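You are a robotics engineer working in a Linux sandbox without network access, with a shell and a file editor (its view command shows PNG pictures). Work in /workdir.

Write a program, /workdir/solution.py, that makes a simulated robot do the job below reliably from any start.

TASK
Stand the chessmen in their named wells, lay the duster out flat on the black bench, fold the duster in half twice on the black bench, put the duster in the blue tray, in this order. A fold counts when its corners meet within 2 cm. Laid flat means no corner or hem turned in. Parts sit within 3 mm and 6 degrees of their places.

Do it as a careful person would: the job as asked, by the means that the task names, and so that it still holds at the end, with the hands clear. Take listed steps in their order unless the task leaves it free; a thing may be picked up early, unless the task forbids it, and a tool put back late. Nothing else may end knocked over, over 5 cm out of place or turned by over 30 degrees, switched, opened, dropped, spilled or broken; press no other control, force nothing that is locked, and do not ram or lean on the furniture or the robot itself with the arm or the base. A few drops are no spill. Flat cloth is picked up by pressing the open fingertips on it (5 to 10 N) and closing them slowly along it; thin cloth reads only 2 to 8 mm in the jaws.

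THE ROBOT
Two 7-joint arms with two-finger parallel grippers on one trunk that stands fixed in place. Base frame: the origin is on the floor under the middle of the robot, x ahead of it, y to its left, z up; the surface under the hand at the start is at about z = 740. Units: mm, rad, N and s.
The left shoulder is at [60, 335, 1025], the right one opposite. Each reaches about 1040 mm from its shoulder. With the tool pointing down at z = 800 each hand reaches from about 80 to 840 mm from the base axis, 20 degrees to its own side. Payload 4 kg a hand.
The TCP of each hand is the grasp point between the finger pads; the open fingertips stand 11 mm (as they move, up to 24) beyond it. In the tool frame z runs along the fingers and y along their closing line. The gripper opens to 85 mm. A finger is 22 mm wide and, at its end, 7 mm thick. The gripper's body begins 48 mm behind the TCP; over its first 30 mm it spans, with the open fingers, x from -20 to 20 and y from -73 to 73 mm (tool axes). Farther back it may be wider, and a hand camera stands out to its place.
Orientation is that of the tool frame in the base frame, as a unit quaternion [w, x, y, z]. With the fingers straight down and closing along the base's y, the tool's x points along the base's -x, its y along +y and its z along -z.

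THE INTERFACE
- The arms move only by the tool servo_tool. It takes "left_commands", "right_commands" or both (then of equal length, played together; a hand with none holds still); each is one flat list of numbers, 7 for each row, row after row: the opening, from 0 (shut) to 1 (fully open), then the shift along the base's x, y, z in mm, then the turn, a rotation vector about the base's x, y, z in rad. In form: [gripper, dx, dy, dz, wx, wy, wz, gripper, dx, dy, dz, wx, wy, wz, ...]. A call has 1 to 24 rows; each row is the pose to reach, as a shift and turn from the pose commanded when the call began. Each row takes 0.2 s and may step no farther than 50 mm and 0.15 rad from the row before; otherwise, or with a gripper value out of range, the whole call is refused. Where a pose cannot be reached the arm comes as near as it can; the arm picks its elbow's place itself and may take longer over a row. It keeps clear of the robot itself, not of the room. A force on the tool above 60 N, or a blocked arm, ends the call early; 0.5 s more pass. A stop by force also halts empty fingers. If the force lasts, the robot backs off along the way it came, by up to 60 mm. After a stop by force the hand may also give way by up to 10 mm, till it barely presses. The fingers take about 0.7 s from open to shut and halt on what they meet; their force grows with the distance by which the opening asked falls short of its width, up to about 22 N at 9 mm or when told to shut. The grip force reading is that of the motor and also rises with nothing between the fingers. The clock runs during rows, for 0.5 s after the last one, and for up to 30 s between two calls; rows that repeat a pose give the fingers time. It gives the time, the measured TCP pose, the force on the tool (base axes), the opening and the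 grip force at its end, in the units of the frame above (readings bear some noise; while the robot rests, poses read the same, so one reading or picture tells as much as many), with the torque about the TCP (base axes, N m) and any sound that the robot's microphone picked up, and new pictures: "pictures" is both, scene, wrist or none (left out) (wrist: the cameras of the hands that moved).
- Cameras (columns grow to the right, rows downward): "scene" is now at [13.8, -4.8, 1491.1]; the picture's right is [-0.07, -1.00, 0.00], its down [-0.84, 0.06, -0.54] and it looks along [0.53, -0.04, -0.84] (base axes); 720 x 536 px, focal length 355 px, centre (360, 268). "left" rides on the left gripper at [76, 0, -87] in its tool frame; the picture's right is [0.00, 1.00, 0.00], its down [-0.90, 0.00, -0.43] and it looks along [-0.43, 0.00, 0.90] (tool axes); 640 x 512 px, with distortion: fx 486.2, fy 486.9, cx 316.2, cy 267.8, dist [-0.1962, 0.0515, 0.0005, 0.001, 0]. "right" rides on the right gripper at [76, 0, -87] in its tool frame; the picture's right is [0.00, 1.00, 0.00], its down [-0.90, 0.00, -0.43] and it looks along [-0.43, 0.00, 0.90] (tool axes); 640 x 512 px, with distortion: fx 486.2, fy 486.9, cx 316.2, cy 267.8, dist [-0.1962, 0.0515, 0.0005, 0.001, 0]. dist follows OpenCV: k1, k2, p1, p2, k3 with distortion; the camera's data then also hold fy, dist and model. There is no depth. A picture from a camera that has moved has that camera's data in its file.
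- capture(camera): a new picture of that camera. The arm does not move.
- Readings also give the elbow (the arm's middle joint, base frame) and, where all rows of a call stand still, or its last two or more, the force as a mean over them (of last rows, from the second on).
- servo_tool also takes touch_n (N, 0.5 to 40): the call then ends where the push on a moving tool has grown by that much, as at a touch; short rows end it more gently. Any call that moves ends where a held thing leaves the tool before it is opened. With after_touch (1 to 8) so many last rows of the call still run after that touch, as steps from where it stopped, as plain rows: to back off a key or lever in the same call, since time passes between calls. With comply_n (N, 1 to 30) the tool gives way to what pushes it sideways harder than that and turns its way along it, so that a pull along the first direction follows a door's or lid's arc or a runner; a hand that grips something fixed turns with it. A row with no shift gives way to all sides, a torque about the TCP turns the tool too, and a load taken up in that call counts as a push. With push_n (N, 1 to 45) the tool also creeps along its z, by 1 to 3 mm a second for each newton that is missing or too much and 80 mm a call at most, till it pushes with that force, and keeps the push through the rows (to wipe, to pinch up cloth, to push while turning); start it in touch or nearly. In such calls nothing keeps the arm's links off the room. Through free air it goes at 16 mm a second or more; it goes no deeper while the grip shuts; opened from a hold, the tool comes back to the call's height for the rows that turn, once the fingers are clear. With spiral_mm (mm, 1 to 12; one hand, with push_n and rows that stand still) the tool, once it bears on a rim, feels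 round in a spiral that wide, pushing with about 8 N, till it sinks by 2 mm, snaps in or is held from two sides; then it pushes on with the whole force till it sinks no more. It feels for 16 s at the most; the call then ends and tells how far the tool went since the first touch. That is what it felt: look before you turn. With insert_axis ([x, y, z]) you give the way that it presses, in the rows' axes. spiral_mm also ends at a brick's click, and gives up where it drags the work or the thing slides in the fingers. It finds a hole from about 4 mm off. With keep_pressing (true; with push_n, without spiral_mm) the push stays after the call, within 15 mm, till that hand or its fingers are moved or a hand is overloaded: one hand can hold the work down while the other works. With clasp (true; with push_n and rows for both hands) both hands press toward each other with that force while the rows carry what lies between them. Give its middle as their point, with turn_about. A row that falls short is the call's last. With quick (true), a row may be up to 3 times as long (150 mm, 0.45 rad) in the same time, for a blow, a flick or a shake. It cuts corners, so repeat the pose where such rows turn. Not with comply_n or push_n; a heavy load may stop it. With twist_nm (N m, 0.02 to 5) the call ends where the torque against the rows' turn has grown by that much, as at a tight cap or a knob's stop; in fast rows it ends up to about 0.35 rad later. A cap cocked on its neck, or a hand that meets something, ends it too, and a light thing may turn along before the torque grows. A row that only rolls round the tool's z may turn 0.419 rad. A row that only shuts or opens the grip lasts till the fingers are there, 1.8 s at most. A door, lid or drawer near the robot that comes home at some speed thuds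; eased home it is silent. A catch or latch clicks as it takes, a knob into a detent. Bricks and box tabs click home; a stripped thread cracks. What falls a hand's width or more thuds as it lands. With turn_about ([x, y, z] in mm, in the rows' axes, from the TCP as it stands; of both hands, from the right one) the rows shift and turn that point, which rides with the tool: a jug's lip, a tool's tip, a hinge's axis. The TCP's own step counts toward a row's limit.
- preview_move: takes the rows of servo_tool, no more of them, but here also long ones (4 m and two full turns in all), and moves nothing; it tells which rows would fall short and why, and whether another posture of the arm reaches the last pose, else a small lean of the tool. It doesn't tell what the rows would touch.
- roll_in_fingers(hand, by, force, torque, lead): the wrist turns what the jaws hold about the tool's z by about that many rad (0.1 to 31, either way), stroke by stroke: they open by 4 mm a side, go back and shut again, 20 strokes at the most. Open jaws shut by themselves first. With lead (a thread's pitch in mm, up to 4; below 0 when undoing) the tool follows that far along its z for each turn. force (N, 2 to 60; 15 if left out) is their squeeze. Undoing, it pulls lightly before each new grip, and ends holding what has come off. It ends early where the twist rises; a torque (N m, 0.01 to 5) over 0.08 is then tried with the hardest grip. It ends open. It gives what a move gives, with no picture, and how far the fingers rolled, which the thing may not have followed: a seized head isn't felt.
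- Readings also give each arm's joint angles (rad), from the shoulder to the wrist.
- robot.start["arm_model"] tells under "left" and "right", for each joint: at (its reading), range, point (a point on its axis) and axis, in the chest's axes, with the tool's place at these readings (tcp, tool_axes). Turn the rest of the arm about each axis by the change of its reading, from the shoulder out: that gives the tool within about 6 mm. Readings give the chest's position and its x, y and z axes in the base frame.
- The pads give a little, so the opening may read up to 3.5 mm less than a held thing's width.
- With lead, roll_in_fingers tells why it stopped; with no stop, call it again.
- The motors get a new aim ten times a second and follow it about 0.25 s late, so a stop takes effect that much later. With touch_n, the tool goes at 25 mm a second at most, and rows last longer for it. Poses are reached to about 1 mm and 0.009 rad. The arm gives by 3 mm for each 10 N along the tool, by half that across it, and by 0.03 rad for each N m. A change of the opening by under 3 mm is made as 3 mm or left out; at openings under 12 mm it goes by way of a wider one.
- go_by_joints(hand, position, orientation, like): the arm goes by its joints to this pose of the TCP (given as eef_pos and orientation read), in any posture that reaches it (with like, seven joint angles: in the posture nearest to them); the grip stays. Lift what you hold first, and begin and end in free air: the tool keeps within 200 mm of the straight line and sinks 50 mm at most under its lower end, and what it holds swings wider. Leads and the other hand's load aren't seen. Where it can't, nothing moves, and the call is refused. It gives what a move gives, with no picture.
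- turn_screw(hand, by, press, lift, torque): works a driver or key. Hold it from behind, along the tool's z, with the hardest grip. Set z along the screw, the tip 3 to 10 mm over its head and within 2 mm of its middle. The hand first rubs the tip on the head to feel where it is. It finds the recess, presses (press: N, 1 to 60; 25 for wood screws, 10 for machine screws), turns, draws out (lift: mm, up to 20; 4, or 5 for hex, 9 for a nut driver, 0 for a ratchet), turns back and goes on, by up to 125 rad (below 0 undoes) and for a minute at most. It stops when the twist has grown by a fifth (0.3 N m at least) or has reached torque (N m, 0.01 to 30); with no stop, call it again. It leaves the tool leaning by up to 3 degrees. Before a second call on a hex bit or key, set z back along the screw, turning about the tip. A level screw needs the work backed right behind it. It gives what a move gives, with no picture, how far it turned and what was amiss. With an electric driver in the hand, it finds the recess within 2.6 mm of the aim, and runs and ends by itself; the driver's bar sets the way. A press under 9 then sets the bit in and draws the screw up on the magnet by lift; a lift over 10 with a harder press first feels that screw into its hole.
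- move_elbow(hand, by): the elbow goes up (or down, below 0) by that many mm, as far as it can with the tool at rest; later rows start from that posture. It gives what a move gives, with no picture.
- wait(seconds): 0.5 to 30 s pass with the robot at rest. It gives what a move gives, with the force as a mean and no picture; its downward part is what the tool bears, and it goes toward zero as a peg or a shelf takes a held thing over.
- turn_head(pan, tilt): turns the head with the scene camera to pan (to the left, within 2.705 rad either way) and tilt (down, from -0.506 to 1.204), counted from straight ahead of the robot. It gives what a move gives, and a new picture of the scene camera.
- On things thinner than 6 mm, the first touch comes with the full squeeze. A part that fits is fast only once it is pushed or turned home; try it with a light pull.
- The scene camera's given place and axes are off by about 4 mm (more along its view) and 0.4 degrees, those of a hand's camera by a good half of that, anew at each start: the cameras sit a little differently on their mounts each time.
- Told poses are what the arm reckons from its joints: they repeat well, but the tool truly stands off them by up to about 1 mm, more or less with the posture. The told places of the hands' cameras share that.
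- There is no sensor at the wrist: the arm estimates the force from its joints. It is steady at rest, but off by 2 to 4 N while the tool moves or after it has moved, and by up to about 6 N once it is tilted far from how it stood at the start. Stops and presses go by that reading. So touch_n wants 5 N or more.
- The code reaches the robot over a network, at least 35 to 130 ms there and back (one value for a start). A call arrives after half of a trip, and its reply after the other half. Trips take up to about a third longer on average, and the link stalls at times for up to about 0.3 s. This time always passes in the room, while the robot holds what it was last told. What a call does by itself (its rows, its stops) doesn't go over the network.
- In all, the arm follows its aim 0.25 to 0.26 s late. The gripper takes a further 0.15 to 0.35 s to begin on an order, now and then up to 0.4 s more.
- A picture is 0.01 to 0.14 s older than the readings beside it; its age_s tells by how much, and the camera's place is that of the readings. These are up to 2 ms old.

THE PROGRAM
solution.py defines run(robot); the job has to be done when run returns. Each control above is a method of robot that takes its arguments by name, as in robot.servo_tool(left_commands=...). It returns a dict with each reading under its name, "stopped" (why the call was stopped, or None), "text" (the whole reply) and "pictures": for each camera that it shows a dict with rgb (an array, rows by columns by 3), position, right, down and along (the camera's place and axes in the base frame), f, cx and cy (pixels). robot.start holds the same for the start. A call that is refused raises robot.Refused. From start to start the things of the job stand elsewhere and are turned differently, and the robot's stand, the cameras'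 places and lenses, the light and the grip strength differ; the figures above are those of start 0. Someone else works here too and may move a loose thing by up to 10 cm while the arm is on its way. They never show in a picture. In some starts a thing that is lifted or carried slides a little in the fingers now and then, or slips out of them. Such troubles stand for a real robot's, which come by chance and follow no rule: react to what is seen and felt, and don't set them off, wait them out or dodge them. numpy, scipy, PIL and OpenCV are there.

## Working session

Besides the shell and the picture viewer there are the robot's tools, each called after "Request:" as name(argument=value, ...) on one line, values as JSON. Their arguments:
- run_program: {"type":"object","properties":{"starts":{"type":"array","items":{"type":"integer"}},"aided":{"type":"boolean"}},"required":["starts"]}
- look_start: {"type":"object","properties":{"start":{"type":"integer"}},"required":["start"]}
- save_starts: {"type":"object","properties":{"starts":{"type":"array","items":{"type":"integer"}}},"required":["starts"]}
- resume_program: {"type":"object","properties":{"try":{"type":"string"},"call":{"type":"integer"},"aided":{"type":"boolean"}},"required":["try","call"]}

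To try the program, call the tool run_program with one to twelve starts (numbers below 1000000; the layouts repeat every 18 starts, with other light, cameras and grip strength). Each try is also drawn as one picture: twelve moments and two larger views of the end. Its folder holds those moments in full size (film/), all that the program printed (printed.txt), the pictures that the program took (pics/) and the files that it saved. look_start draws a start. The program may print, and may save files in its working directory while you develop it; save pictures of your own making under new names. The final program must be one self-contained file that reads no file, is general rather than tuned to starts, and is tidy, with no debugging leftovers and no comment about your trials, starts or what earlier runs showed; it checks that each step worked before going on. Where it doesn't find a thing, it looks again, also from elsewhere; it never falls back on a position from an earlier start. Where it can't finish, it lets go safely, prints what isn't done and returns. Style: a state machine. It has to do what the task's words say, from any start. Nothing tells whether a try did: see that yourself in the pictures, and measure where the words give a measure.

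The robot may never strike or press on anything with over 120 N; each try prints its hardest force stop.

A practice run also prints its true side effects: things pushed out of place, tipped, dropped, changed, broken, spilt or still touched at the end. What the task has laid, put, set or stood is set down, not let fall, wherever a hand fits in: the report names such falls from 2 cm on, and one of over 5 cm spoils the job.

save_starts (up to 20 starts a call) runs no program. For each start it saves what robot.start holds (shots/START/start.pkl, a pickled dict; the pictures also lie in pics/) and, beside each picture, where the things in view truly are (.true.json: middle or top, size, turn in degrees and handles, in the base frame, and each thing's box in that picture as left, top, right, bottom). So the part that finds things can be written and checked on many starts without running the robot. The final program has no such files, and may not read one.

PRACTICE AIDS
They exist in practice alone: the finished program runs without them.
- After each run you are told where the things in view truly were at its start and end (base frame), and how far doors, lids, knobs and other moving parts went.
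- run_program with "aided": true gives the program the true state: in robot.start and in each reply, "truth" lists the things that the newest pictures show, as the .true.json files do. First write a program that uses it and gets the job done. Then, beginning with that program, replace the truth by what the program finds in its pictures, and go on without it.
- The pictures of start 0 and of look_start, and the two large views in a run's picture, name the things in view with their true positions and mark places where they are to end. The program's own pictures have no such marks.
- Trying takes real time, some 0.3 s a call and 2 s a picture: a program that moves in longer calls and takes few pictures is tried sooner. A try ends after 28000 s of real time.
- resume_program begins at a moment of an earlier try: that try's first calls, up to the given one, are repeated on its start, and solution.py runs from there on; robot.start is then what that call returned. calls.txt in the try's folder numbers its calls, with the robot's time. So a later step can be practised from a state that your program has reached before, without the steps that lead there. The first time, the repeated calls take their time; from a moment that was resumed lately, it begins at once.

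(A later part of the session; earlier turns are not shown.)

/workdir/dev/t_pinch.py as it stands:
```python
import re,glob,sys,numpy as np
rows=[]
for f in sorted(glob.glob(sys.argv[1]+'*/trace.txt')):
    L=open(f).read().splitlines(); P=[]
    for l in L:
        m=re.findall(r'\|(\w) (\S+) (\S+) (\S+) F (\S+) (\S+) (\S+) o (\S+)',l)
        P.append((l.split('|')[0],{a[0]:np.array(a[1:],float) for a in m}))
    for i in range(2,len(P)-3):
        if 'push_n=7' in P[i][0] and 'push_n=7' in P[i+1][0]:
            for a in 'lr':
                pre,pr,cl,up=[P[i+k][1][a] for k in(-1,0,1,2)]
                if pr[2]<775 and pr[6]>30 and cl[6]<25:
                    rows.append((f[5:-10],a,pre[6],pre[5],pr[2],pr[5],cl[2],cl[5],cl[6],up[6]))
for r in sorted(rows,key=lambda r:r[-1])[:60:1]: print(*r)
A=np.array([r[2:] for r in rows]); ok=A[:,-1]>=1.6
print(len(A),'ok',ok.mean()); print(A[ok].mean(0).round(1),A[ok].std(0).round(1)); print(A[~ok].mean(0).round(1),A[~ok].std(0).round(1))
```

Request:
run_program(starts=[0,2,4,6,9,10,14,15], aided=true)

```text
start 0: the program ran to its end; ended at 460 s after 234 calls; force stops 0; side effects: none; picture: runs/033_start0/film.png
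truly, at the start (base frame, mm): cream show stand middle [578.0, 133.0, 752.0], turned -101.0 degrees; red bishop middle [254.0, 95.0, 771.0], turned 151.0 degrees; red queen middle [478.0, 412.0, 779.0], turned -168.0 degrees; red king middle [399.0, 151.0, 786.0], turned -99.0 degrees; red bishop middle [278.0, 225.0, 771.0], turned 125.0 degrees; red rook middle [261.0, 289.0, 766.0], turned 33.0 degrees; red knight middle [399.0, 244.0, 769.0], turned 15.0 degrees; red knight middle [331.0, 353.0, 769.0], turned 3.0 degrees; red rook middle [292.0, 162.0, 766.0], turned -24.0 degrees; duster middle [494.0, -67.0, 764.0], its own corners [[536.0, -87.0, 740.0], [518.0, -163.0, 741.0], [410.0, -84.0, 743.0], [529.0, 5.0, 741.0]], 20% lying open; black bench top [610.0, -70.0, 740.0], turned -90.0 degrees; tray top [440.0, -430.0, 744.0], turned -90.0 degrees
truly, at the end (base frame, mm): cream show stand middle [582.0, 150.0, 752.0], turned -95.0 degrees; red bishop middle [254.0, 95.0, 771.0], turned 151.0 degrees; red queen middle [478.0, 412.0, 779.0], turned -168.0 degrees; red king middle [399.0, 151.0, 786.0], turned -99.0 degrees; red bishop middle [278.0, 225.0, 771.0], turned 125.0 degrees; red rook middle [261.0, 289.0, 766.0], turned 33.0 degrees; red knight middle [399.0, 244.0, 769.0], turned 15.0 degrees; red knight middle [331.0, 353.0, 769.0], turned 3.0 degrees; red rook middle [292.0, 162.0, 766.0], turned -24.0 degrees; duster middle [426.0, -140.0, 753.0], its own corners [[328.0, -243.0, 741.0], [311.0, -27.0, 741.0], [441.0, -44.0, 741.0], [502.0, -222.0, 741.0]], 52% lying open; black bench top [610.0, -70.0, 740.0], turned -90.0 degrees; tray top [440.0, -430.0, 744.0], turned -90.0 degrees; blue tray middle [440.0, -430.0, 751.0], turned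 -90.0 degrees
0.20 [c-0] 0.48 [ch-275] 0.46 [c-0] 0.45 [ch-217] 0.36 [hc+188] 0.42 [ch+125] 0.52 1082

start 2: the program ran to its end; ended at 447 s after 232 calls; force stops 0; side effects: none; picture: runs/033_start2/film.png
truly, at the start (base frame, mm): cream show stand middle [536.0, 348.0, 752.0], turned -153.0 degrees; red bishop middle [384.0, 375.0, 771.0], turned -88.0 degrees; red queen middle [285.0, 439.0, 779.0], turned -148.0 degrees; red king middle [308.0, 561.0, 786.0], turned -20.0 degrees; red bishop middle [270.0, 332.0, 771.0], turned 26.0 degrees; red rook middle [381.0, 543.0, 766.0], turned 86.0 degrees; red knight middle [494.0, 529.0, 769.0], turned -169.0 degrees; red knight middle [326.0, 343.0, 769.0], turned 58.0 degrees; red rook middle [386.0, 286.0, 766.0], turned -3.0 degrees; duster middle [566.0, 137.0, 760.0], its own corners [[603.0, 106.0, 741.0], [564.0, 43.0, 741.0], [525.0, 126.0, 773.0], [602.0, 208.0, 741.0]], 22% lying open; tray top [440.0, -280.0, 744.0], turned -90.0 degrees; leaflet middle [841.0, 344.0, 873.0], turned -87.0 degrees; blue tray middle [440.0, -280.0, 751.0], turned -90.0 degrees
truly, at the end (base frame, mm): cream show stand middle [536.0, 348.0, 752.0], turned -153.0 degrees; red bishop middle [384.0, 375.0, 771.0], turned -88.0 degrees; red queen middle [285.0, 439.0, 779.0], turned -148.0 degrees; red king middle [308.0, 561.0, 786.0], turned -20.0 degrees; red bishop middle [270.0, 332.0, 771.0], turned 26.0 degrees; red rook middle [381.0, 543.0, 766.0], turned 86.0 degrees; red knight middle [494.0, 529.0, 769.0], turned -169.0 degrees; red knight middle [326.0, 343.0, 769.0], turned 58.0 degrees; red rook middle [386.0, 286.0, 766.0], turned -3.0 degrees; duster middle [478.0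, 17.0, 744.0], its own corners [[344.0, -55.0, 741.0], [625.0, -123.0, 741.0], [610.0, 169.0, 741.0], [339.0, 83.0, 742.0]], 82% lying open; black bench top [610.0, 80.0, 740.0], turned -90.0 degrees; tray top [440.0, -280.0, 744.0], turned -90.0 degrees; blue tray middle [440.0, -280.0, 751.0], turned -90.0 degrees
0.22 [cc-200] 0.44 [cc+199] 0.61 [ch-180] 0.81 [cc-223] 0.89 [cc-202] 0.78 [cc-205] 0.82 987

start 4: the program ran to its end; ended at 413 s after 212 calls; force stops 0; side effects: none; picture: runs/033_start4/film.png
truly, at the start (base frame, mm): cream show stand middle [535.0, 202.0, 752.0], turned -177.0 degrees; red bishop middle [250.0, 284.0, 771.0], turned 117.0 degrees; red queen middle [307.0, 286.0, 779.0], turned 48.0 degrees; red king middle [329.0, 574.0, 786.0], turned 127.0 degrees; red bishop middle [506.0, 364.0, 771.0], turned -146.0 degrees; red rook middle [487.0, 435.0, 766.0], turned -99.0 degrees; red knight middle [276.0, 189.0, 769.0], turned 129.0 degrees; red knight middle [354.0, 371.0, 769.0], turned 151.0 degrees; red rook middle [406.0, 438.0, 766.0], turned -169.0 degrees; duster middle [468.0, 36.0, 764.0], its own corners [[527.0, 19.0, 741.0], [520.0, -66.0, 741.0], [404.0, 53.0, 775.0], [442.0, 134.0, 773.0]], 20% lying open; black bench top [610.0, 30.0, 740.0], turned -90.0 degrees; tray top [440.0, -330.0, 744.0], turned -90.0 degrees; blue tray middle [440.0, -330.0, 751.0], turned -90.0 degrees
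truly, at the end (base frame, mm): cream show stand middle [535.0, 202.0, 752.0], turned -177.0 degrees; red bishop middle [250.0, 284.0, 771.0], turned 117.0 degrees; red queen middle [307.0, 286.0, 779.0], turned 48.0 degrees; red king middle [329.0, 574.0, 786.0], turned 127.0 degrees; red bishop middle [506.0, 364.0, 771.0], turned -146.0 degrees; red rook middle [487.0, 435.0, 766.0], turned -99.0 degrees; red knight middle [276.0, 189.0, 769.0], turned 129.0 degrees; red knight middle [354.0, 371.0, 769.0], turned 151.0 degrees; red rook middle [406.0, 438.0, 766.0], turned -169.0 degrees; duster middle [470.0, -46.0, 744.0], its own corners [[337.0, 32.0, 741.0], [616.0, 93.0, 745.0], [610.0, -195.0, 749.0], [324.0, -178.0, 755.0]], 87% lying open; black bench top [610.0, 30.0, 740.0], turned -90.0 degrees; tray top [440.0, -330.0, 744.0], turned -90.0 degrees; leaflet middle [833.0, 266.0, 873.0], turned -104.0 degrees
0.20 [c-0] 0.25 [c-0] 0.37 [cc-155] 0.71 [cc+208] 0.89 [ch-141] 0.77 [cc-204] 0.87 974

start 6: the program ran to its end; ended at 425 s after 218 calls; force stops 0; side effects: none; picture: runs/033_start6/film.png
truly, at the start (base frame, mm): cream show stand middle [560.0, 172.0, 752.0], turned 115.0 degrees; red bishop middle [257.0, 188.0, 771.0], turned 44.0 degrees; red queen middle [363.0, 167.0, 779.0], turned 93.0 degrees; red king middle [336.0, 313.0, 786.0], turned 35.0 degrees; red bishop middle [569.0, 348.0, 771.0], turned 135.0 degrees; red rook middle [309.0, 187.0, 766.0], turned -81.0 degrees; red knight middle [268.0, 401.0, 769.0], turned -132.0 degrees; red knight middle [338.0, 413.0, 769.0], turned 145.0 degrees; red rook middle [329.0, 238.0, 766.0], turned 69.0 degrees; duster middle [456.0, -26.0, 761.0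], its own corners [[508.0, -32.0, 745.0], [493.0, -114.0, 747.0], [409.0, -62.0, 741.0], [438.0, 87.0, 741.0]], 22% lying open; black bench top [610.0, -70.0, 740.0], turned -90.0 degrees; tray top [440.0, -430.0, 744.0], turned -90.0 degrees; leaflet middle [862.0, 139.0, 873.0], turned -95.0 degrees
truly, at the end (base frame, mm): cream show stand middle [560.0, 172.0, 752.0], turned 115.0 degrees; red bishop middle [257.0, 188.0, 771.0], turned 44.0 degrees; red queen middle [363.0, 167.0, 779.0], turned 93.0 degrees; red king middle [336.0, 313.0, 786.0], turned 35.0 degrees; red bishop middle [569.0, 348.0, 771.0], turned 135.0 degrees; red rook middle [309.0, 187.0, 766.0], turned -81.0 degrees; red knight middle [268.0, 401.0, 769.0], turned -132.0 degrees; red knight middle [338.0, 413.0, 769.0], turned 145.0 degrees; red rook middle [329.0, 238.0, 766.0], turned 69.0 degrees; duster middle [471.0, -129.0, 741.0], its own corners [[342.0, 27.0, 741.0], [320.0, -267.0, 741.0], [611.0, -283.0, 741.0], [624.0, 8.0, 741.0]], 96% lying open; black bench top [610.0, -70.0, 740.0], turned -90.0 degrees; tray top [440.0, -430.0, 744.0], turned -90.0 degrees; blue tray middle [440.0, -430.0, 751.0], turned -90.0 degrees
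0.22 [c-0] 0.34 [c-0] 0.56 [cc-205] 0.62 [cc-205] 0.65 [cc-205] 0.91 [cc-201] 0.96 968

start 9: the program ran to its end; ended at 434 s after 233 calls; force stops 0; side effects: none; picture: runs/033_start9/film.png
truly, at the start (base frame, mm): cream show stand middle [606.0, 384.0, 752.0], turned 102.0 degrees; red bishop middle [561.0, 210.0, 771.0], turned 140.0 degrees; red queen middle [504.0, 190.0, 779.0], turned -166.0 degrees; red king middle [443.0, 491.0, 786.0], turned -154.0 degrees; red bishop middle [480.0, 419.0, 771.0], turned -158.0 degrees; red rook middle [338.0, 318.0, 766.0], turned 92.0 degrees; red knight middle [382.0, 205.0, 769.0], turned 85.0 degrees; red knight middle [294.0, 192.0, 769.0], turned 20.0 degrees; red rook middle [323.0, 542.0, 766.0], turned 6.0 degrees; duster middle [589.0, 49.0, 760.0], its own corners [[657.0, 11.0, 741.0], [589.0, -54.0, 741.0], [529.0, 66.0, 741.0], [620.0, 142.0, 741.0]], 22% lying open; black bench top [660.0, 30.0, 740.0], turned -90.0 degrees; tray top [490.0, -330.0, 744.0], turned -90.0 degrees; blue tray middle [490.0, -330.0, 751.0], turned -90.0 degrees; leaflet middle [886.0, 236.0, 873.0], turned -82.0 degrees
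truly, at the end (base frame, mm): cream show stand middle [606.0, 384.0, 752.0], turned 102.0 degrees; red bishop middle [561.0, 210.0, 771.0], turned 140.0 degrees; red queen middle [504.0, 190.0, 779.0], turned -166.0 degrees; red king middle [443.0, 491.0, 786.0], turned -154.0 degrees; red bishop middle [480.0, 419.0, 771.0], turned -158.0 degrees; red rook middle [338.0, 318.0, 766.0], turned 92.0 degrees; red knight middle [382.0, 205.0, 769.0], turned 85.0 degrees; red knight middle [294.0, 192.0, 769.0], turned 20.0 degrees; red rook middle [323.0, 542.0, 766.0], turned 6.0 degrees; duster middle [483.0, 21.0, 742.0], its own corners [[617.0, -137.0, 749.0], [336.0, -111.0, 746.0], [352.0, 182.0, 743.0], [637.0, 151.0, 747.0]], 97% lying open; black bench top [660.0, 30.0, 740.0], turned -90.0 degrees; tray top [490.0, -330.0, 744.0], turned -90.0 degrees; blue tray middle [490.0, -330.0, 751.0], turned -90.0 degrees
0.22 [cc-181] 0.31 [c-0] 0.47 [hc-179] 0.82 [cc+217] 0.93 [cc-202] 0.91 [cc-210] 0.97 983

start 10: the program ran to its end; ended at 417 s after 224 calls; force stops 0; side effects: none; picture: runs/033_start10/film.png
truly, at the start (base frame, mm): cream show stand middle [645.0, 318.0, 752.0], turned 180.0 degrees; red bishop middle [412.0, 392.0, 771.0], turned 2.0 degrees; red queen middle [506.0, 383.0, 779.0], turned 70.0 degrees; red king middle [460.0, 197.0, 786.0], turned 65.0 degrees; red bishop middle [368.0, 519.0, 771.0], turned 100.0 degrees; red rook middle [705.0, 491.0, 766.0], turned 147.0 degrees; red knight middle [600.0, 443.0, 769.0], turned -2.0 degrees; red knight middle [356.0, 406.0, 769.0], turned 142.0 degrees; red rook middle [438.0, 316.0, 766.0], turned -98.0 degrees; duster middle [616.0, 141.0, 761.0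], its own corners [[672.0, 88.0, 743.0], [597.0, 54.0, 741.0], [575.0, 158.0, 761.0], [673.0, 214.0, 741.0]], 20% lying open; black bench top [710.0, 30.0, 740.0], turned -90.0 degrees; tray top [540.0, -330.0, 744.0], turned -90.0 degrees; blue tray middle [540.0, -330.0, 751.0], turned -90.0 degrees
truly, at the end (base frame, mm): cream show stand middle [645.0, 318.0, 752.0], turned 180.0 degrees; red bishop middle [412.0, 392.0, 771.0], turned 2.0 degrees; red queen middle [506.0, 383.0, 779.0], turned 70.0 degrees; red king middle [460.0, 197.0, 786.0], turned 65.0 degrees; red bishop middle [368.0, 519.0, 771.0], turned 100.0 degrees; red knight middle [356.0, 406.0, 769.0], turned 142.0 degrees; red rook middle [438.0, 316.0, 766.0], turned -98.0 degrees; duster middle [489.0, 10.0, 746.0], its own corners [[631.0, -114.0, 745.0], [554.0, -42.0, 741.0], [352.0, 149.0, 743.0], [350.0, -88.0, 741.0]], 63% lying open; black bench top [710.0, 30.0, 740.0], turned -90.0 degrees; tray top [540.0, -330.0, 744.0], turned -90.0 degrees; blue tray middle [540.0, -330.0, 751.0], turned -90.0 degrees
0.20 [c-0] 0.37 [cc-220] 0.48 [ch+130] 0.41 [ch+128] 0.41 [cc-190] 0.47 [hc+128] 0.63 1016

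start 14: the program ran to its end; ended at 460 s after 247 calls; force stops 0; side effects: none; picture: runs/033_start14/film.png
truly, at the start (base frame, mm): cream show stand middle [528.0, 270.0, 752.0], turned -31.0 degrees; red bishop middle [300.0, 388.0, 771.0], turned 55.0 degrees; red queen middle [305.0, 319.0, 779.0], turned -173.0 degrees; red king middle [559.0, 412.0, 786.0], turned -13.0 degrees; red bishop middle [287.0, 447.0, 771.0], turned 32.0 degrees; red rook middle [441.0, 477.0, 766.0], turned -168.0 degrees; red knight middle [285.0, 503.0, 769.0], turned 13.0 degrees; red knight middle [344.0, 243.0, 769.0], turned -154.0 degrees; red rook middle [248.0, 255.0, 766.0], turned 75.0 degrees; duster middle [458.0, 90.0, 760.0], its own corners [[526.0, 83.0, 742.0], [517.0, -7.0, 741.0], [399.0, 114.0, 742.0], [497.0, 204.0, 741.0]], 27% lying open; black bench top [610.0, 30.0, 740.0], turned -90.0 degrees; tray top [440.0, -330.0, 744.0], turned -90.0 degrees; blue tray middle [440.0, -330.0, 751.0], turned -90.0 degrees; leaflet middle [811.0, 221.0, 873.0], turned -94.0 degrees
truly, at the end (base frame, mm): cream show stand middle [528.0, 270.0, 752.0], turned -31.0 degrees; red bishop middle [300.0, 388.0, 771.0], turned 55.0 degrees; red queen middle [305.0, 319.0, 779.0], turned -173.0 degrees; red king middle [559.0, 412.0, 786.0], turned -13.0 degrees; red bishop middle [287.0, 447.0, 771.0], turned 32.0 degrees; red rook middle [441.0, 477.0, 766.0], turned -168.0 degrees; red knight middle [285.0, 503.0, 769.0], turned 13.0 degrees; red knight middle [344.0, 243.0, 769.0], turned -154.0 degrees; red rook middle [248.0, 255.0, 766.0], turned 75.0 degrees; duster middle [357.0, -1.0, 758.0], its own corners [[369.0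, 29.0, 754.0], [357.0, -18.0, 740.0], [333.0, 69.0, 756.0], [414.0, 53.0, 742.0]], 22% lying open; black bench top [610.0, 30.0, 740.0], turned -90.0 degrees; tray top [440.0, -330.0, 744.0], turned -90.0 degrees; blue tray middle [440.0, -330.0, 751.0], turned -90.0 degrees; leaflet middle [811.0, 221.0, 873.0], turned -94.0 degrees
0.27 [cc-235] 0.47 [cc+219] 0.68 [ch+159] 0.73 [ch+122] 0.64 [cc+229] 0.71 [ERRch-] 0.22 1000

start 15: the program ran to its end; ended at 435 s after 232 calls; force stops 0; side effects: none; picture: runs/033_start15/film.png
truly, at the start (base frame, mm): cream show stand middle [574.0, 271.0, 752.0], turned -87.0 degrees; red bishop middle [369.0, 524.0, 771.0], turned -88.0 degrees; red queen middle [305.0, 349.0, 779.0], turned 147.0 degrees; red king middle [453.0, 462.0, 786.0], turned 39.0 degrees; red bishop middle [309.0, 194.0, 771.0], turned -119.0 degrees; red rook middle [440.0, 306.0, 766.0], turned -166.0 degrees; red knight middle [438.0, 382.0, 769.0], turned -5.0 degrees; red knight middle [446.0, 206.0, 769.0], turned -101.0 degrees; red rook middle [348.0, 268.0, 766.0], turned 54.0 degrees; duster middle [510.0, 66.0, 760.0], its own corners [[582.0, 54.0, 746.0], [533.0, -3.0, 741.0], [444.0, 96.0, 762.0], [503.0, 189.0, 751.0]], 22% lying open; black bench top [660.0, 30.0, 740.0], turned -90.0 degrees; tray top [490.0, -330.0, 744.0], turned -90.0 degrees; blue tray middle [490.0, -330.0, 751.0], turned -90.0 degrees
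truly, at the end (base frame, mm): cream show stand middle [574.0, 271.0, 752.0], turned -87.0 degrees; red bishop middle [369.0, 524.0, 771.0], turned -88.0 degrees; red queen middle [305.0, 349.0, 779.0], turned 147.0 degrees; red king middle [453.0, 462.0, 786.0], turned 39.0 degrees; red bishop middle [309.0, 194.0, 771.0], turned -119.0 degrees; red rook middle [440.0, 306.0, 766.0], turned -166.0 degrees; red knight middle [438.0, 382.0, 769.0], turned -5.0 degrees; red knight middle [446.0, 206.0, 769.0], turned -101.0 degrees; red rook middle [348.0, 268.0, 766.0], turned 54.0 degrees; duster middle [472.0, -42.0, 742.0], its own corners [[615.0, -191.0, 751.0], [329.0, -183.0, 741.0], [339.0, 111.0, 748.0], [601.0, 65.0, 741.0]], 91% lying open; black bench top [660.0, 30.0, 740.0], turned -90.0 degrees; tray top [490.0, -330.0, 744.0], turned -90.0 degrees
0.22 [c-0] 0.46 [cc+214] 0.51 [cc+207] 0.81 [cc-167] 0.86 [ch-158] 0.89 [cc-203] 0.91 954
```

```bash
cd /workdir; python3 dev/t_pinch.py runs/033 | tail -3; grep -h pinched runs/033*/log.txt | awk '{k=$5; n[k]++; if($6>=1.6) g[k]++} END{for(k in n) print k,n[k],g[k]}'; grep -h ERR runs/033*/log.txt; python3 dev/seq.py 0.66 0 033_start{0,2,4,6,9,10,14,15}:1-6
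```

```text
[5.480e+01 5.000e-01 7.613e+02 6.800e+00 7.656e+02 8.600e+00 4.200e+00
 2.700e+00] [3.8 1.1 1.  0.7 0.6 1.8 3.3 1.5]
[ 56.4   1.4 760.9   6.7 765.3   8.2   2.4   0.8] [0. 0. 0. 0. 0. 0. 0. 0.]
46 14 14
56 73 72
63 1 1
ERR the duster slipped from the fingers
(2008, 1506, 3)
```

View /workdir/pics/m.png

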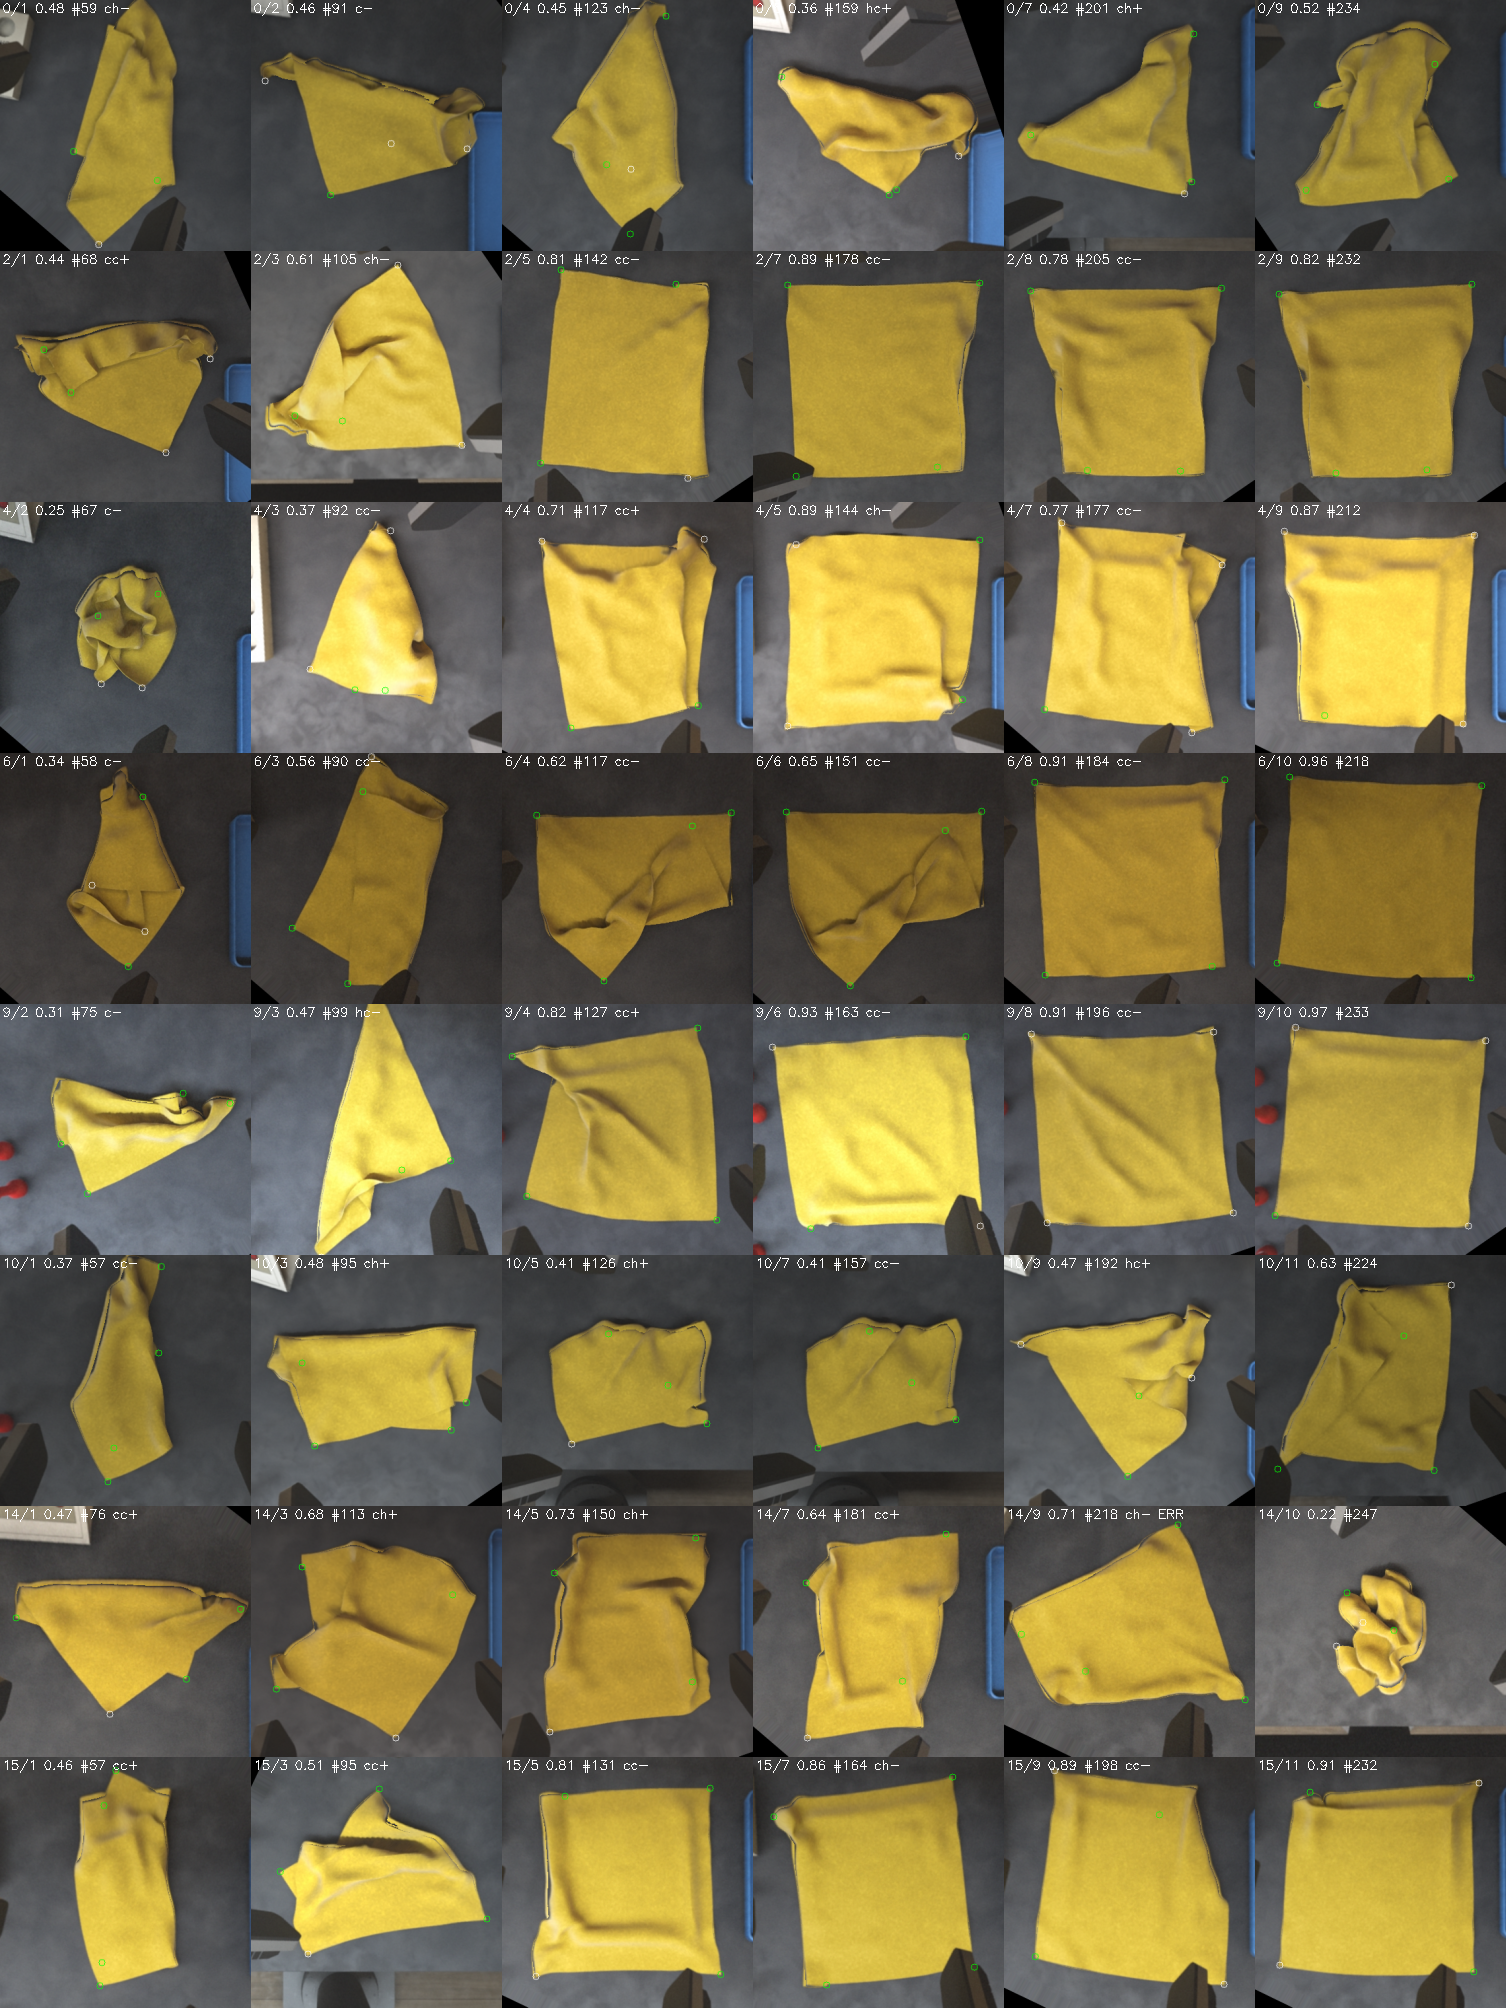

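```bash
cd /workdir && python3 dev/seq.py 0.8 2 033_start0:1-5 033_start10:1-5 ; grep -h -E "spread|pinched|stretched" runs/033_start{0,10}/log.txt | cut -c1-110
```

```text
(1216, 1520, 3)
 spread 14.1 0.78 c- ([412.0, -82.0], 1.1)
  pinched left [446.7, -61.6] 56 2.4
 spread 6.74 2.38 ch- ([280.0, -79.0], 0.2) ([575.0, -85.0], 3.1)
  pinched left [319.5, -82.6] 56 2.8
  pinched right [570.9, -100.4] 46 2.0
  stretched 275.69 3.63 3.2 2.4
 spread 13.46 0.81 c- ([432.0, -114.0], 0.5)
  pinched right [466.3, -133.6] 56 2.0
 spread 10.75 3.11 ch- ([265.0, -138.0], 0.9) ([539.0, -126.0], 6.3)
  pinched left [304.3, -144.1] 56 0.8
  pinched right [530.2, -139.7] 46 3.2
  pinched left [310.2, -145.1] 63 2.4
  stretched 218.77 4.15 2.8 3.2
 spread 12.61 4.59 hc+ ([586.0, -60.0], 5.6) ([459.0, -198.0], 6.2)
  pinched left [595.3, -73.1] 46 2.0
  pinched right [498.6, -196.1] 56 3.6
  stretched 190.33 4.66 2.0 3.6
 spread 8.6 6.27 ch+ ([359.0, 16.0], 7.0) ([292.0, -152.0], 0.3)
  pinched left [359.3, -24.4] 56 2.4
  pinched right [307.8, -156.0] 46 2.0
  stretched 126.16 4.0 2.4 2.0
 spread 21.85 1.15 c- ([677.0, 247.0], 8.9)
  pinched left [667.9, 207.7] 56 2.1
 spread 12.09 2.32 cc- ([700.0, -34.0], 4.4) ([425.0, -54.0], 7.8)
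  pinched left [680.7, 0.5] 56 2.5
  pinched right [437.5, -15.6] 56 2.9
  stretched 221.2 3.45 2.5 2.9
 spread 4.28 3.92 ch+ ([548.0, 73.0], 2.3) ([573.0, -103.0], 1.1)
  pinched left [582.6, 53.2] 56 2.5
  pinched right [589.0, -103.5] 46 3.6
  stretched 130.8 3.6 2.5 3.2
 spread 8.63 3.94 ch+ ([352.0, 75.0], 1.4) ([377.0, -99.0], 6.2)
  pinched left [387.7, 57.6] 56 2.5
  pinched right [393.0, -98.3] 46 2.5
  stretched 129.3 4.05 2.5 2.5
 spread 10.96 1.94 cc- ([348.0, 77.0], 1.0) ([535.0, -115.0], 7.8)
  pinched left [383.1, 57.0] 56 2.5
  pinched right [497.2, -101.9] 56 3.6
  stretched 191.0 3.2 2.5 3.2
 spread 1.94 3.84 hc+ ([635.0, 70.0], 1.0) ([479.0, -39.0], 0.1)
  pinched left [643.0, 56.4] 46 2.9
  pinched right [518.9, -44.1] 56 3.6
  stretched 131.3 5.85 2.9 4.0
```

View /workdir/pics/m.png

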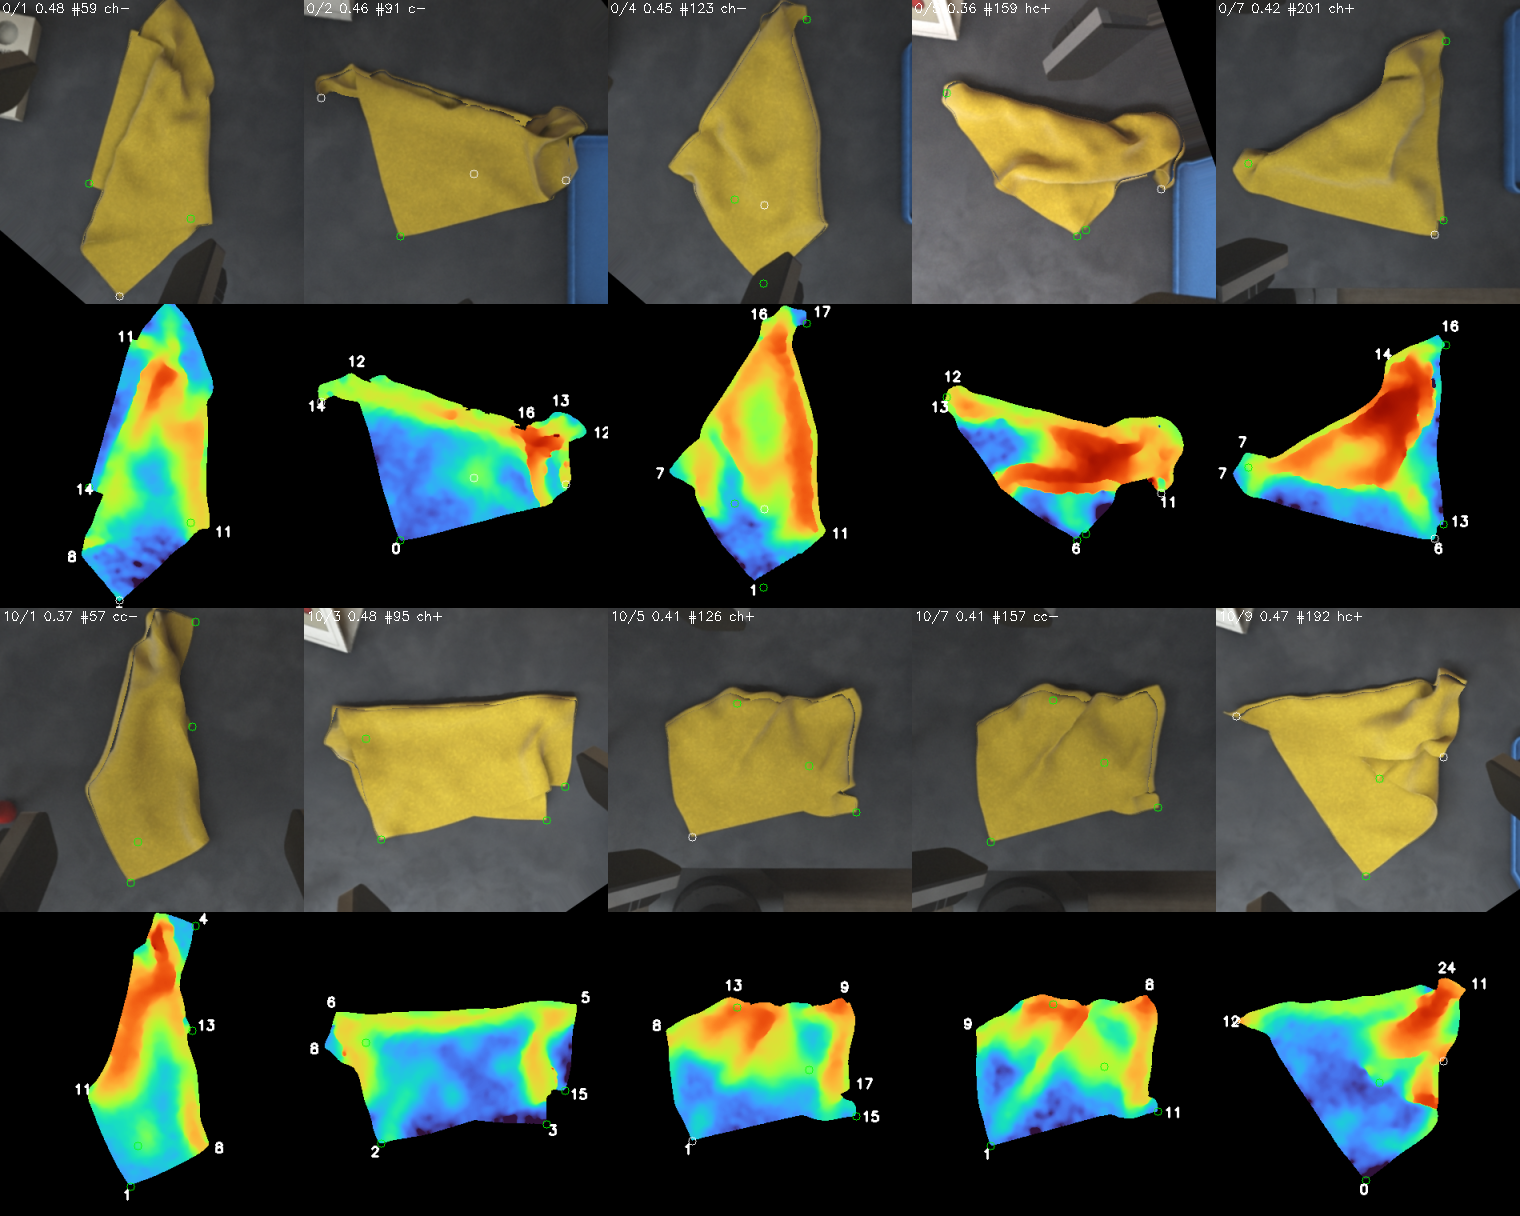

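```bash
cd /workdir && cat dev/t_plan.py; head -12 runs/033_start0/log.txt | cut -c1-200
```

```text
import sys,time,re,pickle,glob; sys.path.insert(0,'dev')
import lib
from lib import *
lib._LOG.append(sys.stdout)
class Both(Cloth,Chess): pass
class Fake:
    def __init__(s,n): s.start=pickle.load(open(f'shots/{n}/start.pkl','rb'))
def offline(n):
    import json
    job=Both(Fake(n)); g={}
    for f in glob.glob(f'shots/{n}/pics/*.true.json'):
        d=json.load(open(f)); d=d if isinstance(d,list) else d.get('things',d); g.update({t['name']:t for t in d})
    st=g['cream show stand']; job.stand=Stand(*st['centre'][:2],np.radians(st['yaw']))
    be=g['black bench']['top'] if 'black bench' in g else [610,80]
    job.tray=Tray(be[0]-170,be[1]-360,0); job.front=be[0]-390; job.choose_lane(); return job
if __name__=='__main__':
  for n in (2,4,6,9,10,14):
    job=offline(n)
    for k in (0,3,5):
        views,hidden,c,t=load_scan(f'runs/024_start{n}/scan{k:02d}.pkl'); job.shape=Shape(views,hidden,c)
        t0=time.time()
        try: job.best_spread()
        except Setback as e: print(e)
        print(n,k,round(time.time()-t0,1))
survey [582.0, 138.0, 1.4] spots [[409.1, 158.8], [262.2, 294.6], [293.8, 166.5], [488.9, 425.8], [332.2, 358.7], [252.7, 97.9], [277.5, 229.1], [398.5, 248.1]] leaflet [[713.4, -57.0], [770.6, 381.0]
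calib view [579.8, 132.7] 258.54 1.0
calib view [578.4, 135.3] 258.56 1.0
calib view [575.5, 133.9] 258.56 1.0
calib view [577.1, 130.7] 258.54 1.0
calib [1.47, 0.19, -4.27] [0.03, 0.0, -0.05] [577.8, 133.2] 258.59 gap 0.09 ['BISHOP', 'QUEEN', 'KING', 'BISHOP', 'ROOK', 'KNIGHT', 'KNIGHT', 'ROOK'] 0.74
tray view [442.6, -430.3, -0.0] 1.0 140
tray view [440.6, -427.6, -0.0] 1.0 124
tray view [438.2, -428.9, -0.0] 1.0 140
tray view [439.7, -431.6, -0.0] 1.0 127
tray [0.1, -0.6, -4.3] [-0.2, 2.5, -0.2] [440.3, -429.7, -0.0] 0.1 front 222.0
lane [496.0, -140.0, -0.1] -8.0 -294.38 183.32 0.72
```

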